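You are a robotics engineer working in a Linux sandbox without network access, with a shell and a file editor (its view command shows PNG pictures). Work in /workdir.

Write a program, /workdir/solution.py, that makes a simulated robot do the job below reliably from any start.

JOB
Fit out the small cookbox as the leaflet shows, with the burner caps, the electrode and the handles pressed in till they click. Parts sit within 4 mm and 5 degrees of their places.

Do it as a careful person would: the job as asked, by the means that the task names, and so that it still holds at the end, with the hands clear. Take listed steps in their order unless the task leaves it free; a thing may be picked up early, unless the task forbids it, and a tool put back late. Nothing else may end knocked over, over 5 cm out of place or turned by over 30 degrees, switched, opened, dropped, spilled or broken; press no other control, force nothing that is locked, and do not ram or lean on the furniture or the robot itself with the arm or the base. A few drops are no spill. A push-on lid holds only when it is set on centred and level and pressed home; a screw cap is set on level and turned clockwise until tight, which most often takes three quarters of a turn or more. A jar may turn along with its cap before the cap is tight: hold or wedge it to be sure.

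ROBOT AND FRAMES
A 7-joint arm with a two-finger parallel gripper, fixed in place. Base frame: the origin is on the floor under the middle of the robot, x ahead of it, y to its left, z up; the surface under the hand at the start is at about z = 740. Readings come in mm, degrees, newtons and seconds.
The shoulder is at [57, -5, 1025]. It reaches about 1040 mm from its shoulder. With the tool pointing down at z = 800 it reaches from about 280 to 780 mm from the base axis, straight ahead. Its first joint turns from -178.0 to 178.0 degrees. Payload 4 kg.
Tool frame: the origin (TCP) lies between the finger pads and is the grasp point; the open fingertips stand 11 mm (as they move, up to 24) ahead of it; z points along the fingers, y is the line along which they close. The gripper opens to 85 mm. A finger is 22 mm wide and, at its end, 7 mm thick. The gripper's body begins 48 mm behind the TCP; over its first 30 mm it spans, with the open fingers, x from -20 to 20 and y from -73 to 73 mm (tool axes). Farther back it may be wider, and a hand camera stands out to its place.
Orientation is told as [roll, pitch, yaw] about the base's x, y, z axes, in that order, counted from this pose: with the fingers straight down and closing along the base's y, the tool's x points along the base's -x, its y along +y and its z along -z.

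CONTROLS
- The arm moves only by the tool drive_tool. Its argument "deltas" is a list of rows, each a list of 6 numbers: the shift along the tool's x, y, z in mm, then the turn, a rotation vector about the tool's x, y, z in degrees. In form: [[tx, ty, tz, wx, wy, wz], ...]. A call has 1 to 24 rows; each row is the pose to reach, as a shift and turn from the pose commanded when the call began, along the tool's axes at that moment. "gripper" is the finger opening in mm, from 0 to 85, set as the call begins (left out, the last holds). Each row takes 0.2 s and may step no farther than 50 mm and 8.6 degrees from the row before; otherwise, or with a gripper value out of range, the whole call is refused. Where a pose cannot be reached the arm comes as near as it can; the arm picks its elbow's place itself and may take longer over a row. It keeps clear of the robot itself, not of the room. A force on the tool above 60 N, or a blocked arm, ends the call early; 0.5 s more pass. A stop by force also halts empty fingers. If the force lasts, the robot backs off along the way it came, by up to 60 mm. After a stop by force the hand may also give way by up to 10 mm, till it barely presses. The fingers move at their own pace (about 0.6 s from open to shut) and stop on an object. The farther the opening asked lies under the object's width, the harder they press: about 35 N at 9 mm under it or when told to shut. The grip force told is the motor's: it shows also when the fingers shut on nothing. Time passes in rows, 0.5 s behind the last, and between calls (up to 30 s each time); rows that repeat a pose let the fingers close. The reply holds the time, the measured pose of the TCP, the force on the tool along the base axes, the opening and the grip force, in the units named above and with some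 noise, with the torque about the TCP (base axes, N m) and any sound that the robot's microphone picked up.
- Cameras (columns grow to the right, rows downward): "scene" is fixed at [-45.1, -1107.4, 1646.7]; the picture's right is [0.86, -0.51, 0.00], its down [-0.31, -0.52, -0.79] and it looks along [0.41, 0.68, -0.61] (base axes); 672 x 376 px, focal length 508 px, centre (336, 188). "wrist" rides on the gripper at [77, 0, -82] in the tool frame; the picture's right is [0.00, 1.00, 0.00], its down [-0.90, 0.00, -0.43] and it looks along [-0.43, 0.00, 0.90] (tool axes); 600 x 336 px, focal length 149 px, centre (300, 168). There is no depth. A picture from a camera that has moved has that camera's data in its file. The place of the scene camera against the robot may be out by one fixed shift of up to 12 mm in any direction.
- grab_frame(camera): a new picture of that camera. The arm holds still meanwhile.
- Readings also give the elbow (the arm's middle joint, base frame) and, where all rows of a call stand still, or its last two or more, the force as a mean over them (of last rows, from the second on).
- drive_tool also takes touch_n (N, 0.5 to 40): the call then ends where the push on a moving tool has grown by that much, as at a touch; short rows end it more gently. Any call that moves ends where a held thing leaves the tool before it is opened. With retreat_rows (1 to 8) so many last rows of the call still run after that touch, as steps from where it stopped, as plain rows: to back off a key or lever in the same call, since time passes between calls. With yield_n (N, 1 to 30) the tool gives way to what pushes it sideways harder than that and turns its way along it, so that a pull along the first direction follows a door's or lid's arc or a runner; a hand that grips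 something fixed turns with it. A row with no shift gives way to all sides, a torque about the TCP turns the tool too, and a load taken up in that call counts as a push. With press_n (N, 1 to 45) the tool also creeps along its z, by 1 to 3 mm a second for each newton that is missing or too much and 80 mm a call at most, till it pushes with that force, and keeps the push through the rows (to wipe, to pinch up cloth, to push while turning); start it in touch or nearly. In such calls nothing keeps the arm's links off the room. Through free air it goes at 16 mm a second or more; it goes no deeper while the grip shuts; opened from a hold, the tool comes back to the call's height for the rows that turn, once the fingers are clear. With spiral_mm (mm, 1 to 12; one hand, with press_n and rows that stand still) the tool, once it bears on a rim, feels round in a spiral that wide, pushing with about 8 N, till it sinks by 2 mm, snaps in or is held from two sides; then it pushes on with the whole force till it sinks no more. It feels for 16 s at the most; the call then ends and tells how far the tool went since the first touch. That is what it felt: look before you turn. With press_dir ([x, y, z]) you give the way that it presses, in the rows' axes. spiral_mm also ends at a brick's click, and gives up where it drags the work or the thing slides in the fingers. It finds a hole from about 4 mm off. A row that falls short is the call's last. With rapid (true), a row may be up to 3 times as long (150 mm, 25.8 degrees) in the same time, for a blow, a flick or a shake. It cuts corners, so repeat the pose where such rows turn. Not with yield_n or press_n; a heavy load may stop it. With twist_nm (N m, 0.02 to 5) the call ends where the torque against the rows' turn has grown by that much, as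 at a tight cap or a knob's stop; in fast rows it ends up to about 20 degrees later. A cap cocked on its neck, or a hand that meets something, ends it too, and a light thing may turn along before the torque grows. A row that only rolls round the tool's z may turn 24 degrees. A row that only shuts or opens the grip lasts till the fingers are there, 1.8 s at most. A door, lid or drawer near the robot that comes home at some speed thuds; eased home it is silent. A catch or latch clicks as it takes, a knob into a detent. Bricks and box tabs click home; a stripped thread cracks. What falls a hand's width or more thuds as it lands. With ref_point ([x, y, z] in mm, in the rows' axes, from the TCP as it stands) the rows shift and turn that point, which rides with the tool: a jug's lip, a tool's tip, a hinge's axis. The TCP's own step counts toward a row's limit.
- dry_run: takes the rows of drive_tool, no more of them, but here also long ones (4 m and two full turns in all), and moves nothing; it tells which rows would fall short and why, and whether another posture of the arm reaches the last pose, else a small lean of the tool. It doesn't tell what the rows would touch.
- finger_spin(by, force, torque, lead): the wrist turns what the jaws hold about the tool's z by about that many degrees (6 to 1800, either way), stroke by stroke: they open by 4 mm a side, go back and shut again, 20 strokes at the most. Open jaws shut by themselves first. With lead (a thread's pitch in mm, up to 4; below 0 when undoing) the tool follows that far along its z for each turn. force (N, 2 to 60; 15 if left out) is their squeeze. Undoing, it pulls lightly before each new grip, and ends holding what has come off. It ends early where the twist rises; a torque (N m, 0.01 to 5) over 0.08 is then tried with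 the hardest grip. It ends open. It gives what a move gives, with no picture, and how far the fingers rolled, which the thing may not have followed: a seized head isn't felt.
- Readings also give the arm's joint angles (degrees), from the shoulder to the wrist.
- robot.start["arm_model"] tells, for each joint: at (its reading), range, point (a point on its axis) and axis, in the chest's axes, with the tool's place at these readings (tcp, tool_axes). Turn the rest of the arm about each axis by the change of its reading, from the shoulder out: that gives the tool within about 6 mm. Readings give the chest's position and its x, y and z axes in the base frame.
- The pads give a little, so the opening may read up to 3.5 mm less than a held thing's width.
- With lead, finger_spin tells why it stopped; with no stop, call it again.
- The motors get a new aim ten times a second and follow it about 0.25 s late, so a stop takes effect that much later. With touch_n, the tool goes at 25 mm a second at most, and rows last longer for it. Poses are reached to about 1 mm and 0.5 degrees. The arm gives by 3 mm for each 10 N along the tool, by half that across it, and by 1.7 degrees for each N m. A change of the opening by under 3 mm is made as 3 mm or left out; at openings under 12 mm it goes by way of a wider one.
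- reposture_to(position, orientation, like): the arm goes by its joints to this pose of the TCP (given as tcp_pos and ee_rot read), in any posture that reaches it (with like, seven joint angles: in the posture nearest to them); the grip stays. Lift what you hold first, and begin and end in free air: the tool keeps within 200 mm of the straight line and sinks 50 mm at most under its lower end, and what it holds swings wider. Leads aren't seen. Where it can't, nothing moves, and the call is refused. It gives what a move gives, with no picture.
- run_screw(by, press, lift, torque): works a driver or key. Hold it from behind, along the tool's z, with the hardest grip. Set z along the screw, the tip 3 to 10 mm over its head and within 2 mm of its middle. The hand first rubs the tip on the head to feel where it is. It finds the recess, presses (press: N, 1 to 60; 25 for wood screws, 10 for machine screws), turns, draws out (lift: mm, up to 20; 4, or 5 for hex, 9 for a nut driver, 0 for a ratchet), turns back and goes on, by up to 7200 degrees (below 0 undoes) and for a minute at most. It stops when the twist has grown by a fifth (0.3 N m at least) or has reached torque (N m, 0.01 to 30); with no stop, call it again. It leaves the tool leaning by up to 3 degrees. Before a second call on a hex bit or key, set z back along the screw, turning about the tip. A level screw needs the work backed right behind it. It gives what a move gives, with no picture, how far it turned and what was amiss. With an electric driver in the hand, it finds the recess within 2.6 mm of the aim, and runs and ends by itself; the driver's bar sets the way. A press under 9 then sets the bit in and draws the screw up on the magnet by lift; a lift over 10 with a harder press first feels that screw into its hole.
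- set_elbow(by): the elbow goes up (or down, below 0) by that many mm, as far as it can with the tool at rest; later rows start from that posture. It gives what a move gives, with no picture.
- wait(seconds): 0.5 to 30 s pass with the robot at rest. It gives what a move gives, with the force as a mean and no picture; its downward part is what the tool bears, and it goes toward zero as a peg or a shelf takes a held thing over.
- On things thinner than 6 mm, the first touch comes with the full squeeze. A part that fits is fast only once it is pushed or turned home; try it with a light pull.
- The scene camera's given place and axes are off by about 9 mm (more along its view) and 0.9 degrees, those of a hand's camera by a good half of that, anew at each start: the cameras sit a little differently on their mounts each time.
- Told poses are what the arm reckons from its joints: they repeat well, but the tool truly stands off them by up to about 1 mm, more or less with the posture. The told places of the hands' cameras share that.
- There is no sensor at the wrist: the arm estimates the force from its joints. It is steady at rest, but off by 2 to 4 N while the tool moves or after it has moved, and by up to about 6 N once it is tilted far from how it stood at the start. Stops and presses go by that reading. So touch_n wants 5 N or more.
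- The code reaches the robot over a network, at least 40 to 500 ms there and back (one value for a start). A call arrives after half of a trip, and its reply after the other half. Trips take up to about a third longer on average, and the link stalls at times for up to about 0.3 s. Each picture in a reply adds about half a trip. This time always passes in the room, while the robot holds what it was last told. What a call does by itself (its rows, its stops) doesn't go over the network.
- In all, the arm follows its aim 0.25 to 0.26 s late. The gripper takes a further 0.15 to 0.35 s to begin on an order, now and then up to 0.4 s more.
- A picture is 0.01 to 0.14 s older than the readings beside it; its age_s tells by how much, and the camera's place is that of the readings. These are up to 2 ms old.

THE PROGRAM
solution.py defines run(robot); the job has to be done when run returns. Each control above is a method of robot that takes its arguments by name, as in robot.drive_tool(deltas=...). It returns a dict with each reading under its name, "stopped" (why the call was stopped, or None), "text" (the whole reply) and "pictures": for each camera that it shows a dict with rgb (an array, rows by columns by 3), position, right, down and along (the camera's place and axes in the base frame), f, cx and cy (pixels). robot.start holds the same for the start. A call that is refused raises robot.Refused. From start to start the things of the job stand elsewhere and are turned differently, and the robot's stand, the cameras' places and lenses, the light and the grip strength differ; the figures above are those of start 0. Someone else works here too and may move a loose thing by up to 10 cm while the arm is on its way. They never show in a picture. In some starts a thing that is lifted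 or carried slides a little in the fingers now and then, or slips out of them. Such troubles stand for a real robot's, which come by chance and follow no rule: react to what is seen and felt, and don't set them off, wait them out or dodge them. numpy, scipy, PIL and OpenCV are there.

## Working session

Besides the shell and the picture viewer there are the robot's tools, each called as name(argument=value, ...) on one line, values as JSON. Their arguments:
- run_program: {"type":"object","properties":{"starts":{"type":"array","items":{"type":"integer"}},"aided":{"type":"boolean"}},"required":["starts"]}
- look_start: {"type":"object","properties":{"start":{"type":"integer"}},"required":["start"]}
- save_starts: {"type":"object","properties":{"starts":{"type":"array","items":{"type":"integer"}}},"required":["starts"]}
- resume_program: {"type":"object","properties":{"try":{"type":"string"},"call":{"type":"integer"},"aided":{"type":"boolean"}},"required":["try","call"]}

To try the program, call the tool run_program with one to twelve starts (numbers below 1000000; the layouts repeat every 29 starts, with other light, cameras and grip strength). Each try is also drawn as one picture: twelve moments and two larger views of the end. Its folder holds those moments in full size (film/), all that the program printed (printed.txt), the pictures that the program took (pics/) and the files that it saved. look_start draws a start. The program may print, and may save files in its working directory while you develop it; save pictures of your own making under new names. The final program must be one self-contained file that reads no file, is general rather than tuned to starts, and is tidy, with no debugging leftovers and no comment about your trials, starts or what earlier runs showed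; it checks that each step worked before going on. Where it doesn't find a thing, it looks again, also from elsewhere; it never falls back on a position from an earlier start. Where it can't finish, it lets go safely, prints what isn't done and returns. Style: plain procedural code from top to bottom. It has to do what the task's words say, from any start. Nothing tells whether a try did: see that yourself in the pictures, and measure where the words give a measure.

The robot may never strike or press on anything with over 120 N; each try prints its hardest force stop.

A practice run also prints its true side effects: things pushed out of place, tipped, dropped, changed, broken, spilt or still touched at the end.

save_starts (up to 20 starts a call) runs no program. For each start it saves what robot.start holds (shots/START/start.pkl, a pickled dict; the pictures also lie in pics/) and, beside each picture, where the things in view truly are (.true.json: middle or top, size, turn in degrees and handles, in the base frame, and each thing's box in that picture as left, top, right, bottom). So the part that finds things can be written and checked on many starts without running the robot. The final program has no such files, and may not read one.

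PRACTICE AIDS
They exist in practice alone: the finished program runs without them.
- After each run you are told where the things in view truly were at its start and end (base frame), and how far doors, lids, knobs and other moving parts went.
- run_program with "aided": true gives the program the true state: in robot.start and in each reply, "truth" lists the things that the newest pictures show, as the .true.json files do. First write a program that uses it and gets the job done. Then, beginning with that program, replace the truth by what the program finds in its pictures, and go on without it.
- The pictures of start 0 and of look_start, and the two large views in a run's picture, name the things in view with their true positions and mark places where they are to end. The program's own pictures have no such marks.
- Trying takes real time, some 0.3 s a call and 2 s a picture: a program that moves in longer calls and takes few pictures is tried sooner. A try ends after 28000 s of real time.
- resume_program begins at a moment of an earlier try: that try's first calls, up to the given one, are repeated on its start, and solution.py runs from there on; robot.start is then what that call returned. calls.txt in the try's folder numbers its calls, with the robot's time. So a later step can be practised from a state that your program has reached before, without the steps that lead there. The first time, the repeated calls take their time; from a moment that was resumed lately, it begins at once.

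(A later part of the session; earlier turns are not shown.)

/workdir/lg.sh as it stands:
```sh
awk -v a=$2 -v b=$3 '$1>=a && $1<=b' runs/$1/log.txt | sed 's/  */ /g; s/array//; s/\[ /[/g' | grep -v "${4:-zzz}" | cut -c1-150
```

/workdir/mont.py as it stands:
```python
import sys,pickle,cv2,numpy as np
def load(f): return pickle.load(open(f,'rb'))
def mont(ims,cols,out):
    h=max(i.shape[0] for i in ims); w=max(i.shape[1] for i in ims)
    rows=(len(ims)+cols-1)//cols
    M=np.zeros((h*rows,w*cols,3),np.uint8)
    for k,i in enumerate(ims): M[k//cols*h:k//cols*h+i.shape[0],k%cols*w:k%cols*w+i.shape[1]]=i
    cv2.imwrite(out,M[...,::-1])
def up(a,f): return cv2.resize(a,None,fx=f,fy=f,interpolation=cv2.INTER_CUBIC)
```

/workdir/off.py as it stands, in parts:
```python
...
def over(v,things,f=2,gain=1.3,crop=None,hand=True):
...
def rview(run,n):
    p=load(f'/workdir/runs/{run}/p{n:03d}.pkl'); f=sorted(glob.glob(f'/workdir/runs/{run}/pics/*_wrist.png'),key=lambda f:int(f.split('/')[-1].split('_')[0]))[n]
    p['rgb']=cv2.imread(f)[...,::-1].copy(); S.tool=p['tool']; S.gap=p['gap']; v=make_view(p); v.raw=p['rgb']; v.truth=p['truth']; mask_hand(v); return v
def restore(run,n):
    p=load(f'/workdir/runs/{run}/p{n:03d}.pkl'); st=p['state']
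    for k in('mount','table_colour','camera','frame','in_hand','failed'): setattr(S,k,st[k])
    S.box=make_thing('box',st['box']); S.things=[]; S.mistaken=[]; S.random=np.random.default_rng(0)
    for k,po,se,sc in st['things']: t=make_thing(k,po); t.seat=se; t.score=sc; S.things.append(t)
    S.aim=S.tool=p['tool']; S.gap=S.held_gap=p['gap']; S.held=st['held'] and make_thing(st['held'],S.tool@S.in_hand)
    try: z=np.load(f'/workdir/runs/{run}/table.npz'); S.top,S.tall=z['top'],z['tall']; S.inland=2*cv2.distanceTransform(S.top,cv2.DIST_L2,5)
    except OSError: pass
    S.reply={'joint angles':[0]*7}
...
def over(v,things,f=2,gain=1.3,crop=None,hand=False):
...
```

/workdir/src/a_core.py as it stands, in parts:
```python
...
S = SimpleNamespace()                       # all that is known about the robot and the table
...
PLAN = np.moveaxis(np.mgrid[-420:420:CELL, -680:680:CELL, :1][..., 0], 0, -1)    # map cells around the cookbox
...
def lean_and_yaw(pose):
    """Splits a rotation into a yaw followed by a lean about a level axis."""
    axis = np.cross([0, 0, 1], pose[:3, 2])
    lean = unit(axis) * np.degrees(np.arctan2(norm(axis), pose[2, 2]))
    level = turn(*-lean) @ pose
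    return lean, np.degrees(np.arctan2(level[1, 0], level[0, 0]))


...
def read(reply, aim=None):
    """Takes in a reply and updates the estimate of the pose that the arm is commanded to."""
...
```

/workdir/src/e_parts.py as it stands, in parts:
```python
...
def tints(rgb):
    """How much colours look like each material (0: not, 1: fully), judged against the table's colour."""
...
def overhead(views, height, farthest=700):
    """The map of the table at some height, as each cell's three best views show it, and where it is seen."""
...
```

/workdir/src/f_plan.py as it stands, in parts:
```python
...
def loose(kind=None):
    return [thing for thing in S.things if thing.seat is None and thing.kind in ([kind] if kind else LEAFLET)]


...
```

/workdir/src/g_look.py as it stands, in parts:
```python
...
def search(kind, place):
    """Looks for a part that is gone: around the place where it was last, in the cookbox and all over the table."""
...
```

```bash
cd /workdir && python story.py 019 && bash lg.sh 019_start69 0 900 "check_box\|look_in_hand\|feel\|reach_for" | head -70
```

```text
== 019_start36 L7 779 c495 p169  END cpu 113
  567 gra SEAT drop SEAT
== 019_start42 L13 877 c528 p177  END cpu 121
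  742 han LAY90 LAY0 SEAT
== 019_start54 L25 859 c464 p160  END cpu 118
  0 bur REPOSTURE SEAT
  169 cap SEAT conf- SEAT
== 019_start56 L27 893 c519 p181  END cpu 135
  334 tub SLIDE SEAT drop hu(179,1.4 e2/179) SEAT
  496 ten SEAT gone pick- SEAT
  563 ten SEAT drop SEAT
== 019_start57 L28 683 c443 p153  END cpu 114
== 019_start58 L0 844 c471 p161  END cpu 120
  400 ele SEAT hit6
== 019_start60 L2 840 c470 p164  END cpu 174
  171 bur SEAT drop pick- SEAT
  272 cap hu(39,0.4 e7/39) st(18,1.2 e4/18) hu(2,2.0) SEAT
  783 han SEAT ih3
== 019_start64 L6 875 c468 p162  END cpu 137
  340 tub LAY0 ih3 SEAT
  686 han SEAT drop hu(180,1.7 e1/180) SEAT
== 019_start66 L8 736 c473 p164  END cpu 126
  531 gra SEAT pick- SEAT
== 019_start67 L9 714 c461 p160  END cpu 122
== 019_start68 L10 750 c463 p160  END cpu 143
  0 bur REPOSTURE survey SEAT
== 019_start69 L11 874 c409 p139  END cpu 177
  0 bur REPOSTURE survey SEAT
  194 cap SEAT conf- SEAT
  454 ele SEAT hit4 pick- SEAT hit4 pick- SEAT hit4 pick- SEAT hit4 pick- SEAT hit4 pick- SEAT hit4 pick- SEAT hit4 pick- SEAT hit4 pick- hu(144,0.1 e81/144) st(144,0.1 e81/144) SEAT hit4 pick- SEAT hit4 pick- SEAT hit4 pick- SEAT hit4 pick- SEAT hit4 pick- SEAT hit4 pick- SEAT hit4 pick- GAVEUP
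 1 c2 p0 REPOSTURE [125.6, -46.8, 81.3, 96.0, 46.1, 92.2, 134.1]
 1 c2 p0 [-0.9, 19.2, 0.9, 87.1, 0.0, 73.8, 0.1]
 16 c8 p3 spot_box box [-480. 0. -1740.] yaw0 tilt0 s0.00 TRUE[669. -59.] y0.0 t0 
 16 c8 p3 find_box (False, 'box [-480. 0. -1740.] yaw0 tilt0 s0.00 TRUE[669. -59.] y0.0 t0', ([-4.4, 1.7, -1.5, -0.1, 0.1, 0.1])) 
 27 c14 p6 spot_box box [186.7 -58.9 0. ] yaw0 tilt0 s0.29 TRUE[2.3 -0.1] y-0.4 t0 [6s]
 60 c26 p12 find_box (True, 'box [189.2 -58.4 -0.3] yaw0 tilt0 s0.34 TRUE[-0.2 -0.6] y-0.0 t0', ([-4.2, 2.7, -2. , 0.6, -0. , 0.3])) [10s]
 105 c54 p26 survey 10 
 105 c54 p26 update_things +grate [49.7 -337. 5. ] yaw65 tilt0 s1.57 TRUE[-1. -0.5 0.3] y0.0 t0; +grate [-188.6 -324.9 5. ] yaw87 tilt0 s1.18 TRUE[-0.
 145 c60 p29 update_things +burner [-219.6 327. 17.9] yaw-90 tilt1 s1.21 TRUE[-0.6 0.5 1.4] y0.3 t1; -burner [4s]
 145 c60 p29 study burner [-219.6 327.2 18.2] yaw-90 tilt1 s1.33 TRUE[-0.5 0.2 1.1] y0.2 t1 views 3 
 145 c60 p29 >> seat burner cost 1.6 lean 1,0 grip [-10. 0. 16.9] to [-2.3 72. 37.9] yaw0 tilt0
 166 c67 p31 pick (True, 17.9) 
 194 c83 p36 note_if_seated True [-1.4 70. 38.6] yaw2 tilt1 
 194 c83 p36 confirm True burner s1.10 TRUE[0. -0.6 0.4] y-0.0 t0 
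 194 c83 p36 seat True 
 209 c89 p39 study burner [-165.7 327.4 18.6] yaw-90 tilt1 s1.31 TRUE[-0.4 0.1 0.7] y0.3 t1 views 3 
 209 c89 p39 >> seat burner cost 1.6 lean 1,0 grip [-10. 0. 16.9] to [-2.2 -72. 37.9] yaw0 tilt0
 228 c97 p41 pick (True, 17.9) 
 256 c113 p46 note_if_seated False [-2.1 -72.7 35.8] yaw0 tilt2 
 256 c113 p46 confirm False burner s1.15 TRUE[-1.1 0.1 2.5] y-0.4 t0 
 256 c113 p46 seat False 
 269 c119 p49 study burner [-2.4 -71.6 38.5] yaw-0 tilt1 s1.30 TRUE[-0.8 -1. -0.2] y0.2 t0 views 3 
 269 c119 p49 note_if_seated True [-2.4 -71.6 38.5] yaw-0 tilt1 
 287 c125 p52 study cap [-164.1 -189.8 8.9] yaw84 tilt0 s1.82 TRUE[-0.1 -0.7 0.4] t0 views 3 
 287 c125 p52 >> seat cap cost 0.3 lean 0,0 grip [0. 0. 19.] to [68.5 72. 48.3] yaw-180 tilt0
 303 c132 p54 pick (True, 16.0) 
 317 c139 p55 ! heard: snap F [-9.4, -0.3, 30.1] gap 15.6 
 321 c140 p55 press (True, ([70.2, 71.9, 43.7]), [-2.0, 0.1, 17.9]) 
 335 c150 p59 confirm True cap s1.00 TRUE[0.3 -0.5 0.2] t0 
 335 c150 p59 seat True 
 354 c157 p62 study cap [45. 210.9 8.9] yaw160 tilt0 s1.75 TRUE[-1.1 -0.5 0.4] t0 views 3 
 354 c157 p62 >> seat cap cost 0.3 lean 0,0 grip [0. 0. 19.] to [68.5 -72.1 48.1] yaw90 tilt0
 368 c164 p64 pick (True, 16.0) 
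 382 c172 p65 ! heard: snap F [-10.7, 1.5, 30.7] gap 16.0 
 386 c173 p65 press (True, ([70.4, -72. , 44.8]), [-5.2, 0.5, 18.7]) 
 400 c183 p69 confirm True cap s1.00 TRUE[0.1 -0.7 0.2] t0 
 400 c183 p69 seat True 
 411 c189 p72 study tube [-158. 150. 7.] yaw104 tilt0 s1.86 TRUE[-0.2 -0.5 0.3] y-0.3 t0 views 3 
 411 c189 p72 >> seat tube cost 0.9 lean 0,0 grip [0. 0. 19.5] to [20. 0.1 37.9] yaw90 tilt0
 427 c196 p74 pick (True, 12.1) 
 454 c212 p79 note_if_seated True [20.7 0.7 38.6] yaw90 tilt1 
 454 c212 p79 confirm True tube s1.84 TRUE[0.8 0.4 0.3] y-0.0 t0 
 454 c212 p79 seat True 
 465 c218 p82 study electrode [-254.2 58.2 20. ] yaw130 tilt0 s1.17 TRUE[-0. -0.7 0.3] t0 views 3 
 465 c218 p82 >> seat electrode cost 0.3 lean 0,0 grip [0. 0. 18.] to [-42. 0. 37.2] yaw120 tilt0
 479 c225 p83 pick (False, 26.1) 
 489 c231 p86 study electrode [-254.1 58.4 20. ] yaw117 tilt0 s1.12 TRUE[-0.1 -0.9 0.3] t0 views 3 
 489 c231 p86 >> seat electrode cost 0.3 lean 0,0 grip [0. 0. 18.] to [-42. 0. 37.2] yaw60 tilt0
 505 c238 p87 pick (False, 26.1) 
 515 c244 p90 study electrode [-254.2 58.2 20. ] yaw115 tilt0 s1.12 TRUE[0.1 -0.7 0.3] t0 views 3 
 515 c244 p90 >> seat electrode cost 0.4 lean 0,0 grip [0. 0. 18.] to [-42. 0. 37.2] yaw150 tilt0
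 530 c251 p91 pick (False, 26.1) 
 540 c257 p94 study electrode [-254. 58.4 20. ] yaw104 tilt0 s1.04 TRUE[-0.2 -0.9 0.3] t0 views 3 
 540 c257 p94 >> seat electrode cost 0.5 lean 0,0 grip [0. 0. 18.] to [-42. 0. 37.2] yaw30 tilt0
 556 c264 p95 pick (False, 26.1) 
 568 c270 p98 study electrode [-254.1 58.2 20. ] yaw109 tilt0 s1.02 TRUE[-0.1 -0.7 0.3] t0 views 3 
 568 c270 p98 >> seat electrode cost 0.6 lean 0,0 grip [0. 0. 18.] to [-42. 0. 37.2] yaw-180 tilt0
 584 c277 p99 pick (False, 26.1) 
 595 c283 p102 study electrode [-254.3 58.3 20. ] yaw110 tilt0 s0.98 TRUE[0.1 -0.8 0.3] t0 views 3 
 595 c283 p102 >> seat electrode cost 0.7 lean 0,0 grip [0. 0. 18.] to [-42. 0. 37.2] yaw0 tilt0
 613 c290 p103 pick (False, 26.1) 
 624 c296 p106 study electrode [-254. 58.1 20. ] yaw113 tilt0 s1.10 TRUE[-0.2 -0.6 0.3] t0 views 3 
 624 c296 p106 >> seat electrode cost 0.9 lean 0,0 grip [0. 0. 18.] to [-42. 0. 37.2] yaw-120 tilt0
 642 c303 p107 pick (False, 26.1) 
 654 c309 p110 study electrode [-253.6 58.6 20. ] yaw117 tilt0 s1.30 TRUE[-0.6 -1.1 0.3] t0 views 3 
 654 c309 p110 >> seat electrode cost 1.1 lean 0,0 grip [0. 0. 18.] to [-42. 0. 37.2] yaw-30 tilt0
 672 c316 p111 pick (False, 26.1) 
 684 c322 p114 study electrode [-254. 58.4 20. ] yaw118 tilt0 s0.87 TRUE[-0.2 -0.9 0.3] t0 views 3 
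 684 c322 p114 hunt electrode [-270.1 136. 31.8] yaw150 tilt144 s0.05 TRUE[15.9 -78.6 -11.5] t0 [5s]
 684 c322 p114 study electrode [-270.7 136.1 30.9] yaw-91 tilt144 s0.11 TRUE[16.5 -78.6 -10.6] t0 views 3 
```

```bash
cd /workdir && bash lg.sh 019_start69 465 506; sed -n '/^219 /,/^226 /p' runs/019_start69/moves.txt; cat > /tmp/q.py <<'EOF'
import sys; sys.path.insert(0,'/workdir')
from off import *
run='019_start69'; restore(run,83); e=loose('electrode')[0]
I=[over(rview(run,n),[],4,crop=(e.pose[:3,3],600,450)) for n in (80,81,82,83)]
mont(I,2,'v/a.png')
EOF
python /tmp/q.py; grep -A4 ">> seat electrode" runs/019_*/log.txt | grep "feel\|touch" | cut -c1-200 | grep -v start69
```

```text
 465 c218 p82 study electrode [-254.2 58.2 20. ] yaw130 tilt0 s1.17 TRUE[-0. -0.7 0.3] t0 views 3 
 465 c218 p82 >> seat electrode cost 0.3 lean 0,0 grip [0. 0. 18.] to [-42. 0. 37.2] yaw120 tilt0
 471 c221 p83 reach_for (([0., 0., -0.]), 's0.38', 'TRUE[-0. -0.7 0.3] t0') 
 476 c223 p83 feel (True, 'left 4.3', '') 
 479 c225 p83 pick (False, 26.1) 
 489 c231 p86 study electrode [-254.1 58.4 20. ] yaw117 tilt0 s1.12 TRUE[-0.1 -0.9 0.3] t0 views 3 
 489 c231 p86 >> seat electrode cost 0.3 lean 0,0 grip [0. 0. 18.] to [-42. 0. 37.2] yaw60 tilt0
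 497 c234 p87 reach_for (([0. , -0.2, 0. ]), 's0.31', 'TRUE[-0.1 -0.9 0.3] t0') 
 502 c236 p87 feel (True, 'left 3.8', '') 
 505 c238 p87 pick (False, 26.1) 
219 470.0 5 [414.9, 0.0, 805.7] [-0.1, -0.3, 174.9] [28.8, 33.8, 40.4, 123.2, -37.9, 36.2, 33.5] [-1.7, -1.3, 1.2] 26.1 {'gripper': 26.0}
220 471.1 1 [415.0, 0.0, 805.9] [-0.2, -0.3, 174.9] [28.7, 33.8, 40.4, 123.2, -37.9, 36.3, 33.6] [-1.6, -1.1, 1.1] 26.1 {}
222 474.6 10 [415.0, -0.7, 782.0] [0.2, 0.0, 174.9] [26.0, 36.6, 36.4, 124.3, -41.6, 31.8, 36.5] [0.2, -0.3, 2.0] 26.1 {'touch_n': 6}
223 476.2 3 [415.1, -0.5, 782.0] [-0.1, 0.0, 175.2] [25.6, 36.5, 36.0, 124.3, -41.7, 31.8, 37.0] [0.2, 0.0, 2.1] 26.1 {'touch_n': 7}
224 477.2 1 [415.2, -0.3, 782.9] [-0.1, 0.0, 175.2] [25.7, 36.4, 36.1, 124.2, -41.5, 32.0, 36.8] [1.0, 0.5, 0.7] 26.1 {}
225 478.8 3 [414.7, -0.1, 801.4] [-0.1, 0.0, 175.2] [27.7, 34.0, 38.9, 123.7, -38.2, 34.8, 34.1] [0.4, -0.3, -0.5] 26.1 {}
226 483.3 9 [355.6, 59.3, 820.1] [0.1, 0.0, 134.8] [51.1, 30.7, 54.2, 132.4, -43.5, 36.8, -8.9] [1.6, -0.5, 0.7] 0.0 {'gripper': 0.0}
```

View /workdir/v/a.png

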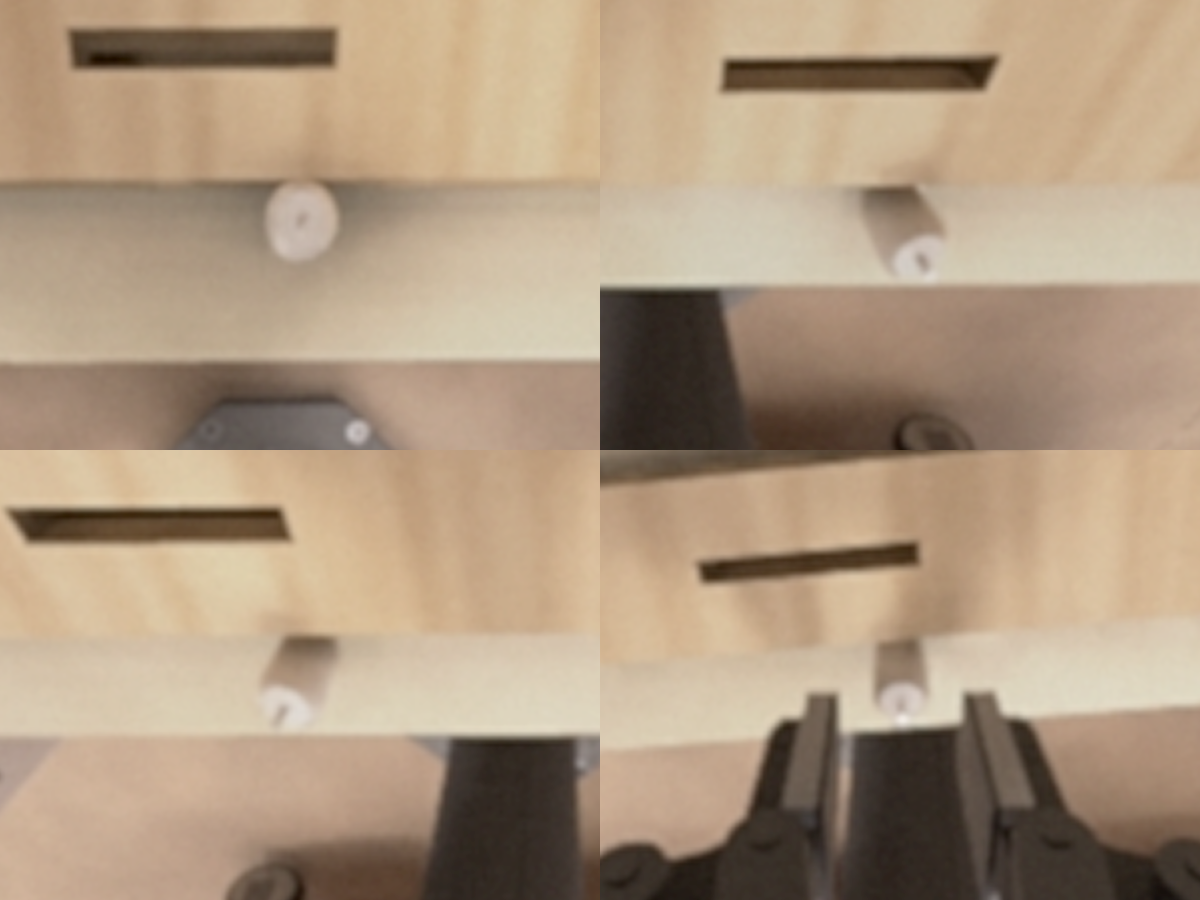

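```bash
cd /workdir && grep "rack" runs/019_start69/log.txt | sed 's/  */ /g' | tr ';' '\n' | grep rack | cut -c1-200; cat > /tmp/q.py <<'EOF'
import sys; sys.path.insert(0,'/workdir')
from off import *
for f in sorted(glob.glob('runs/019_*')):
    run=f.split('/')[1]; o=[]
    for n in (29,60,85):
        restore(run,n); o.append([(t.kind[0],(inv(S.frame)@t.pose)[:2,3].round().tolist(),round(lean_and_yaw(inv(S.frame)@t.pose)[1]),round(float(t.score),2)) for t in S.things if 'rack' in t.kind])
    print(run,o[0],o[-1] if o[-1]!=o[0] else '')
EOF
python /tmp/q.py; cat t14.py
```

```text
 +handle rack [ 37.5 -619.4 0. ] yaw-0 tilt0 s0.88 
 +burner rack [-192.7 325.4 0. ] yaw90 tilt0 s1.11 
019_start36 [('h', [-223.0, -0.0], 90, 1.72), ('b', [-193.0, 326.0], 90, 1.44)] 
019_start42 [('h', [-223.0, -0.0], 90, 1.68), ('b', [-193.0, 326.0], 90, 1.55)] 
019_start54 [('h', [-223.0, 0.0], 90, 1.51), ('b', [-193.0, 326.0], 90, 1.14)] 
019_start56 [('h', [-223.0, -1.0], 90, 2.23), ('b', [-193.0, 325.0], 90, 1.54)] 
019_start57 [('h', [-223.0, 1.0], 90, 1.19), ('b', [-192.0, 326.0], 90, 1.16)] 
019_start58 [('h', [-223.0, 0.0], 90, 0.78), ('b', [-193.0, 326.0], 90, 1.66)] [('b', [-193.0, 326.0], 90, 1.66), ('h', [-223.0, -0.0], 90, 1.19)]
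019_start60 [('h', [-223.0, -0.0], 90, 1.8), ('b', [-192.0, 325.0], 90, 0.97)] [('h', [-223.0, -0.0], 90, 1.8), ('b', [-193.0, 325.0], 90, 1.06)]
019_start64 [('h', [-223.0, -0.0], 90, 1.35), ('b', [-194.0, 326.0], 90, 1.15)] 
019_start66 [('h', [-223.0, 0.0], -90, 1.57), ('b', [-192.0, 326.0], 90, 1.54)] 
019_start67 [('h', [-223.0, 0.0], -90, 1.77), ('b', [-193.0, 326.0], 90, 1.28)] 
019_start68 [('h', [-223.0, 0.0], 90, 1.31), ('b', [-193.0, 326.0], 90, 1.33)] 
019_start69 [('h', [37.0, -619.0], 0, 0.88), ('b', [-193.0, 325.0], 90, 1.11)] 
from bench import *
for run in [r for r in sorted(os.listdir('runs')) if r[:3] in sys.argv[1].split(',') and r not in('017_start45','017_start54')]:
    n=int(re.search(r' p(\d+) +survey',open(f'runs/{run}/log.txt').read()).group(1))
    restore(run,n); V=[rview(run,k) for k in [*range(n-19,n-13),*range(n-9,n+1)]]; t0=time.time(); update_things(V)
    T=[t for v in V for t in tposes(v)]; o=[]
    for t in S.things:
        if 'rack' in t.kind: o.append('%s%s %.1f'%(t.kind[0],(inv(S.frame)@t.pose)[:2,3].round(),t.score))
        else:
            e=err(t,[x for x in T if x['kind']==t.kind])
            if e[0]>5 or abs(e[1])>20: o.append('BAD %s %.1f e%.0f/%.0f'%(t.kind,t.score,*e))
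    print(run,len(S.things),*o,'%.0fs'%(time.time()-t0),flush=True)
```

```bash
cd /workdir && cat t8.py; cat bench.py; cat > /tmp/q.py <<'EOF'
import sys; sys.path.insert(0,'/workdir')
from off import *
import re
for f in sorted(glob.glob('runs/01[5-9]_*')):
    try: z=np.load(f+'/table.npz')
    except: continue
    t=z['top']; P=PLAN[t>0]; print(f[5:],P.min(0)[:2],P.max(0)[1],end=' | ')
run='019_start69'; n=26; restore(run,n); V=[rview(run,k) for k in [*range(n-19,n-13),*range(n-9,n+1)]]
c=overhead(V,0)[0].mean(0); c2=overhead(V,15)[0]
w=np.average(np.sort(tints(c2)['wood'],axis=0),0,(2,2,1))
mont([np.uint8(c)[::-1,::-1],np.uint8(np.repeat(w.clip(0,1)[...,None]*255,3,2))[::-1,::-1]],2,'v/a.png')
EOF
python /tmp/q.py
```

```text
from off import *
import os,off
runs=[r for r in sorted(os.listdir('runs')) if r[:3] in sys.argv[1].split(',') or r in sys.argv[1:]]
for run in runs:
    if run=='017_start54': continue
    restore(run,1); S.mount=np.eye(4); Q=[[2,3,3],[]]
    off.photos=lambda p,g:[rview(run,n) for n in Q.pop(0)]
    V=find_box(0)
    t=[t for n in range(5,11) for t in tposes(rview(run,n)) if t['kind']=='box'][0]
    T=shift(*t['centre'][:2],740)@turn(z=t['yaw']+90)
    print(run,'b%.0f'%bearing(T[:3,3])[0],'%.2f'%S.box.score,(inv(T)@S.box.pose)[:2,3].round(),flush=True)
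from off import *
import off,os,re
def episodes(run):
    L=open(f'runs/{run}/log.txt').read().split('\n'); E={}; last=14
    for l in L:
        m=re.search(r' p(\d+) +(study|hunt|check_box|confirm True) (\w+)',l)
        if not m: continue
        n=int(m.group(1))
        if m.group(2)=='confirm True': last=n; continue
        e=E.setdefault(n,dict(run=run,n=n,box=False,kind=None,last=last,odd=False,nv=3))
        if m.group(2)=='check_box': e['box']=True; continue
        e['kind']=m.group(3); t=re.search(r'TRUE\[([^\]]*)\]',l); err=norm([float(x) for x in t.group(1).split()]) if t else 99
        tt=re.search(r' t(\d+)',l); tilt=int(re.search(r'tilt(\d+)',l).group(1))
        e['odd']|=m.group(2)=='hunt' or err>3 or tilt>5 or (tt is not None and int(tt.group(1))>5)
        v=re.search(r'views (\d)',l)
        if v: e['nv']=int(v.group(1))
    return [e for e in E.values() if e['kind']]
def err(t,T):
    if not T: return 999,0
    c=min(T,key=lambda c:norm(c['centre']-t.pose[:3,3])); tilt=np.degrees(np.arccos(np.clip(t.pose[2,2],-1,1)))
    d=tilt-c['tilt']
    if t.kind=='grate': d=min(tilt,180-tilt)-min(c['tilt'],180-c['tilt'])
    return norm(c['centre']-t.pose[:3,3]),d
def setup(e):
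    run,n,kind=e['run'],e['n'],e['kind']; restore(run,n)
    if e['box']:
        restore(run,e['last']+1); B=S.box.pose; S.box_views=[rview(run,k) for k in range(e['last']-3,e['last']+1)]
        for v in S.box_views: v.box=B
        restore(run,n+1); B=S.box.pose; restore(run,n); S.box.pose=B
        V=[rview(run,k) for k in range(n-3,n+1)]
        for v in V: v.box=B
        return V,None
    V=[rview(run,k) for k in range(n-e['nv']+1,n+1)]
    P=loose(kind) or [None]
    return V,max(P,key=lambda t:t and sum(view_worth(t,v) for v in V))
def play(e):
    V,part=setup(e); kind=e['kind']; t0=time.time()
    T=[t for v in V for t in tposes(v) if t['kind']==kind and all(norm(t['centre']-o.pose[:3,3])>4 for o in S.things if o.seat is not None)]
    if e['box']:
        off.look_into_box=lambda:V; old=list(S.things); search_box(kind); got=without(S.things,old)
        there=[t for t in T if in_box(shift(*t['centre']))]
    else:
        if part is None: return None
        off.look_at=lambda p:V; place=part.pose[:2,3].copy(); old=without(S.things,[part]); got=inspect(part)
        got=got+[t for t in without(loose(kind),old+got)]
        there=[t for t in T if norm(t['centre'][:2]-place)<60]
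    R=[(t.score,*err(t,T)) for t in got]
    bad=[r for r in R if r[1]>3.2 or abs(r[2])>(12 if kind=='burner' else 8)]; miss=bool(there) and not any(r[1]<8 for r in R)
    e.update(V=V,got=got,T=T)
    return ('BAD ' if bad else 'MISS' if miss else 'ok  ')+' %s:%d %s%s %s %.0fs'%(e['run'],e['n'],kind,' box' if e['box'] else '',' '.join('s%.1f e%.0f/%.0f'%r for r in R),time.time()-t0)
def named(a):
    run,n=a.split(':'); return [e for e in episodes(run) if e['n']==int(n)][0]
if __name__=='__main__':
    if ':' in sys.argv[1]: E=[named(a) for a in sys.argv[1:]]
    else:
        E=[e for r in sorted(os.listdir('runs')) if r[:3] in sys.argv[1].split(',') and r not in('017_start45','017_start54') for e in episodes(r) if not(r=='016_start10' and (e['n']>276 or 70<e['n']<99) or r=='016_start11' and 60<e['n']<120 or r=='017_start48' and e['n']>200)]
        E=[e for i,e in enumerate(E) if (e['odd'] or i%6==0 if sys.argv[2]=='odd' else e['kind'] in sys.argv[2].split(','))][int(sys.argv[3])::2]
    I=[]
    for e in E:
        r=play(e)
        if r: print(r,flush=True)
        if r and ':' in sys.argv[1]:
            c=(e['got'][0].pose[:3,3] if e['got'] else np.array(min(e['T'],key=lambda t:norm(t['centre']-e['V'][0].told[:3,3]))['centre'])); f=3 if SHAPES[e['kind']].radius<60 else 2
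            I+=[over(v,e['got'],f,1.6,(c,380,300)) for v in (e['V']*2)[:4]]
    if I: mont(I,4,'v/a.png')
015_start0 [-282 -594] 596 | 015_start1 [-284 -594] 596 | 015_start2 [-284 -596] 596 | 015_start3 [-282 -596] 596 | 015_start4 [-282 -596] 596 | 015_start5 [-286 -596] 596 | 015_start6 [-282 -596] 596 | 015_start7 [-284 -594] 596 | 015_start8 [-282 -594] 596 | 015_start9 [-282 -596] 596 | 016_start10 [-282 -596] 596 | 016_start11 [-286 -596] 596 | 016_start13 [-282 -594] 596 | 016_start14 [-282 -596] 596 | 017_start44 [-282 -596] 596 | 017_start45 [-306 -594] 596 | 017_start46 [-282 -596] 596 | 017_start47 [-282 -596] 596 | 017_start48 [-282 -596] 596 | 017_start49 [-282 -594] 596 | 017_start50 [-282 -594] 596 | 017_start51 [-282 -594] 596 | 017_start52 [-282 -596] 596 | 017_start53 [-282 -594] 596 | Traceback (most recent call last):
  File "/tmp/q.py", line 7, in <module>
    t=z['top']; P=PLAN[t>0]; print(f[5:],P.min(0)[:2],P.max(0)[1],end=' | ')
                                         ~~~~~^^^
    return umr_minimum(a, axis, None, out, keepdims, initial, where)
ValueError: zero-size array to reduction operation minimum which has no identity
```

View /workdir/v/a.png

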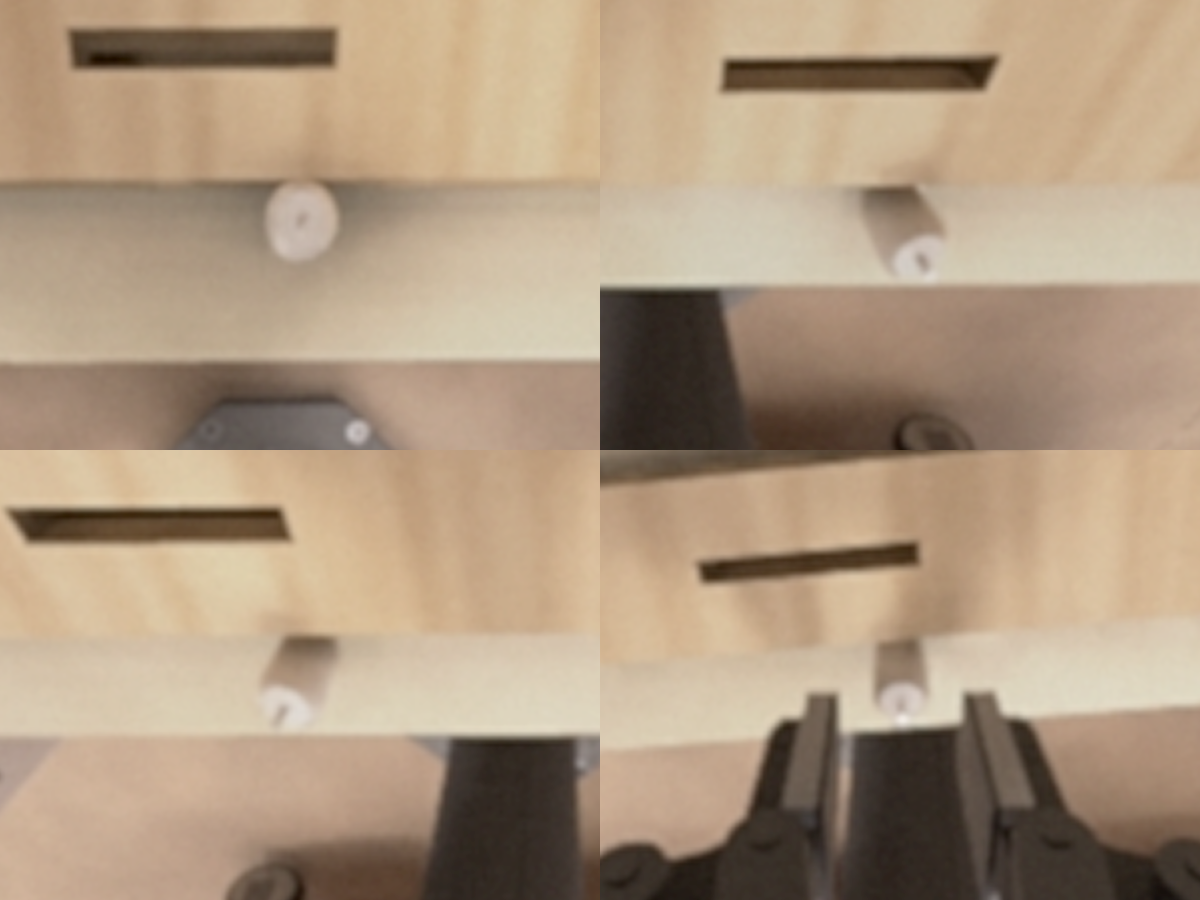

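```bash
cd /workdir && sed -i "s/01\[5-9\]/01[89]/" /tmp/q.py && python /tmp/q.py
```

```text
018_start30 [-282 -596] 596 | 018_start32 [-282 -594] 596 | 018_start33 [-282 -596] 596 | 018_start34 [-282 -596] 596 | 018_start36 [-282 -596] 596 | 018_start42 [-282 -596] 596 | 018_start45 [-284 -594] 596 | 018_start48 [-282 -596] 596 | 018_start49 [-282 -594] 596 | 018_start54 [-282 -596] 596 | 018_start56 [-282 -594] 596 | 018_start57 [-284 -596] 596 | 019_start36 [-282 -596] 596 | 019_start42 [-282 -596] 596 | 019_start54 [-282 -596] 596 | 019_start56 [-282 -594] 596 | 019_start57 [-284 -594] 596 | 019_start58 [-282 -596] 596 | 019_start60 [-282 -596] 596 | 019_start64 [-282 -594] 596 | 019_start66 [-282 -596] 596 | 019_start67 [-282 -596] 596 | 019_start68 [-282 -596] 596 | 019_start69 [-282 -596] 596 | 
```

View /workdir/v/a.png

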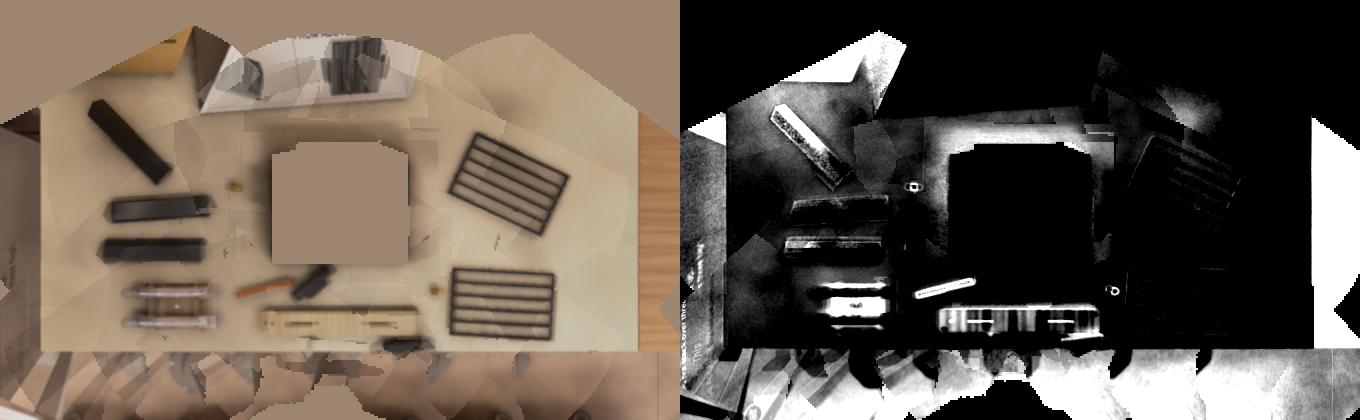

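```bash
cd /workdir && cat > /tmp/q.py <<'EOF'
import sys; sys.path.insert(0,'/workdir')
from off import *
import re
def ch(c): 
    l=np.log((c+8)/(S.table_colour+8)); return np.array([l[1],l[0]-l[1],l[2]-l[1]])
for f in sorted(glob.glob('runs/01[89]_*')):
    run=f[5:]; n=int(re.search(r' p(\d+) +survey',open(f'runs/{run}/log.txt').read()).group(1))
    restore(run,n); V=[rview(run,k) for k in [*range(n-19,n-13),*range(n-9,n+1)]]
    c,seen=overhead(V,0); c=c.mean(0); m=seen&(S.inland>10)&(PLAN[...,0]<120)
    c2=overhead(V,17)[0].mean(0); r=(abs(PLAN[...,0]+223)<18)&(abs(PLAN[...,1])<150)
    near=m&(abs(PLAN[...,1])<250)&(PLAN[...,0]<-150)&~((abs(PLAN[...,0]+223)<35)&(abs(PLAN[...,1])<170))
    print(run,S.table_colour.round(),'map',ch(np.percentile(c[m],65,axis=0)),'near',ch(np.percentile(c[near],60,axis=0)),'rack',ch(np.median(c2[r],axis=0)),'wood %.2f'%tints(c2[r])['wood'].clip(0,1).mean())
EOF
python /tmp/q.py
```

```text
018_start30 [154. 130. 104.] map [ 0.08 -0.    0.  ] near [ 0.09 -0.03  0.01] rack [-0.07  0.06 -0.06] wood 0.69
018_start32 [156. 141. 121.] map [ 0.11 -0.   -0.02] near [ 0.2  -0.02  0.01] rack [ 0.1   0.05 -0.08] wood 0.68
018_start33 [143. 125.  99.] map [ 0.11  0.   -0.01] near [ 0.18 -0.02 -0.  ] rack [ 0.11  0.05 -0.07] wood 0.87
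018_start34 [168. 140. 111.] map [ 0.05 -0.   -0.01] near [ 0.06 -0.02 -0.  ] rack [-0.04  0.06 -0.07] wood 0.64
018_start36 [134. 119. 100.] map [ 0.08  0.01 -0.01] near [0.12 0.   0.  ] rack [-0.05  0.07 -0.07] wood 0.79
018_start42 [153. 123.  95.] map [ 0.12 -0.   -0.01] near [ 0.14 -0.01  0.  ] rack [ 0.15  0.06 -0.08] wood 0.65
018_start45 [142. 123. 103.] map [ 0.15 -0.01 -0.01] near [ 0.2  -0.02 -0.  ] rack [ 0.06  0.06 -0.07] wood 0.70
018_start48 [190. 165. 135.] map [ 0.05 -0.01 -0.01] near [ 0.06 -0.02 -0.01] rack [-0.08  0.08 -0.08] wood 0.72
018_start49 [121. 106.  88.] map [ 0.12  0.01 -0.  ] near [ 0.13 -0.01  0.01] rack [ 0.16  0.07 -0.06] wood 0.90
018_start54 [124. 108.  89.] map [ 0.09  0.   -0.  ] near [ 0.14 -0.01  0.01] rack [-0.56  0.05  0.  ] wood 0.63
018_start56 [133. 110.  87.] map [ 0.06  0.01 -0.  ] near [ 0.02 -0.    0.  ] rack [-0.04  0.07 -0.07] wood 0.80
018_start57 [151. 127. 104.] map [ 0.13 -0.01 -0.  ] near [ 0.24 -0.03  0.  ] rack [ 0.07  0.06 -0.07] wood 0.60
019_start36 [137. 122. 102.] map [ 0.08  0.   -0.01] near [0.05 0.   0.  ] rack [-0.12  0.07 -0.06] wood 0.79
019_start42 [157. 126.  98.] map [ 0.13 -0.   -0.01] near [ 0.09 -0.01  0.  ] rack [ 0.11  0.05 -0.08] wood 0.66
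019_start54 [124. 107.  88.] map [ 0.14  0.   -0.  ] near [ 0.14 -0.01  0.01] rack [-0.58  0.05  0.01] wood 0.62
019_start56 [133. 110.  86.] map [ 0.07  0.01 -0.  ] near [ 0.03 -0.01  0.  ] rack [-0.02  0.06 -0.07] wood 0.79
019_start57 [152. 128. 104.] map [ 0.14 -0.01 -0.  ] near [ 0.24 -0.03  0.01] rack [ 0.12  0.05 -0.07] wood 0.59
019_start58 [163. 138. 110.] map [ 0.07 -0.01 -0.01] near [ 0.17 -0.05  0.  ] rack [ 0.12 -0.   -0.09] wood 0.28
019_start60 [161. 144. 119.] map [ 0.04 -0.01 -0.01] near [-0.03 -0.01  0.  ] rack [-0.02  0.06 -0.07] wood 0.91
019_start64 [139. 119.  96.] map [ 0.13 -0.01 -0.01] near [ 0.24 -0.03 -0.  ] rack [ 0.17  0.04 -0.08] wood 0.58
019_start66 [154. 135. 114.] map [ 0.16 -0.02  0.  ] near [ 0.24 -0.06  0.03] rack [-0.5   0.07  0.03] wood 0.40
019_start67 [122. 101.  78.] map [ 0.15  0.01 -0.01] near [ 0.18 -0.   -0.  ] rack [-0.52  0.06 -0.01] wood 0.65
019_start68 [149. 136. 117.] map [ 0.1  -0.   -0.01] near [ 0.15 -0.04  0.01] rack [ 0.06  0.05 -0.07] wood 0.60
019_start69 [157. 135. 111.] map [ 0.14 -0.01 -0.01] near [ 0.16 -0.03  0.01] rack [ 0.16  0.01 -0.07] wood 0.34
```

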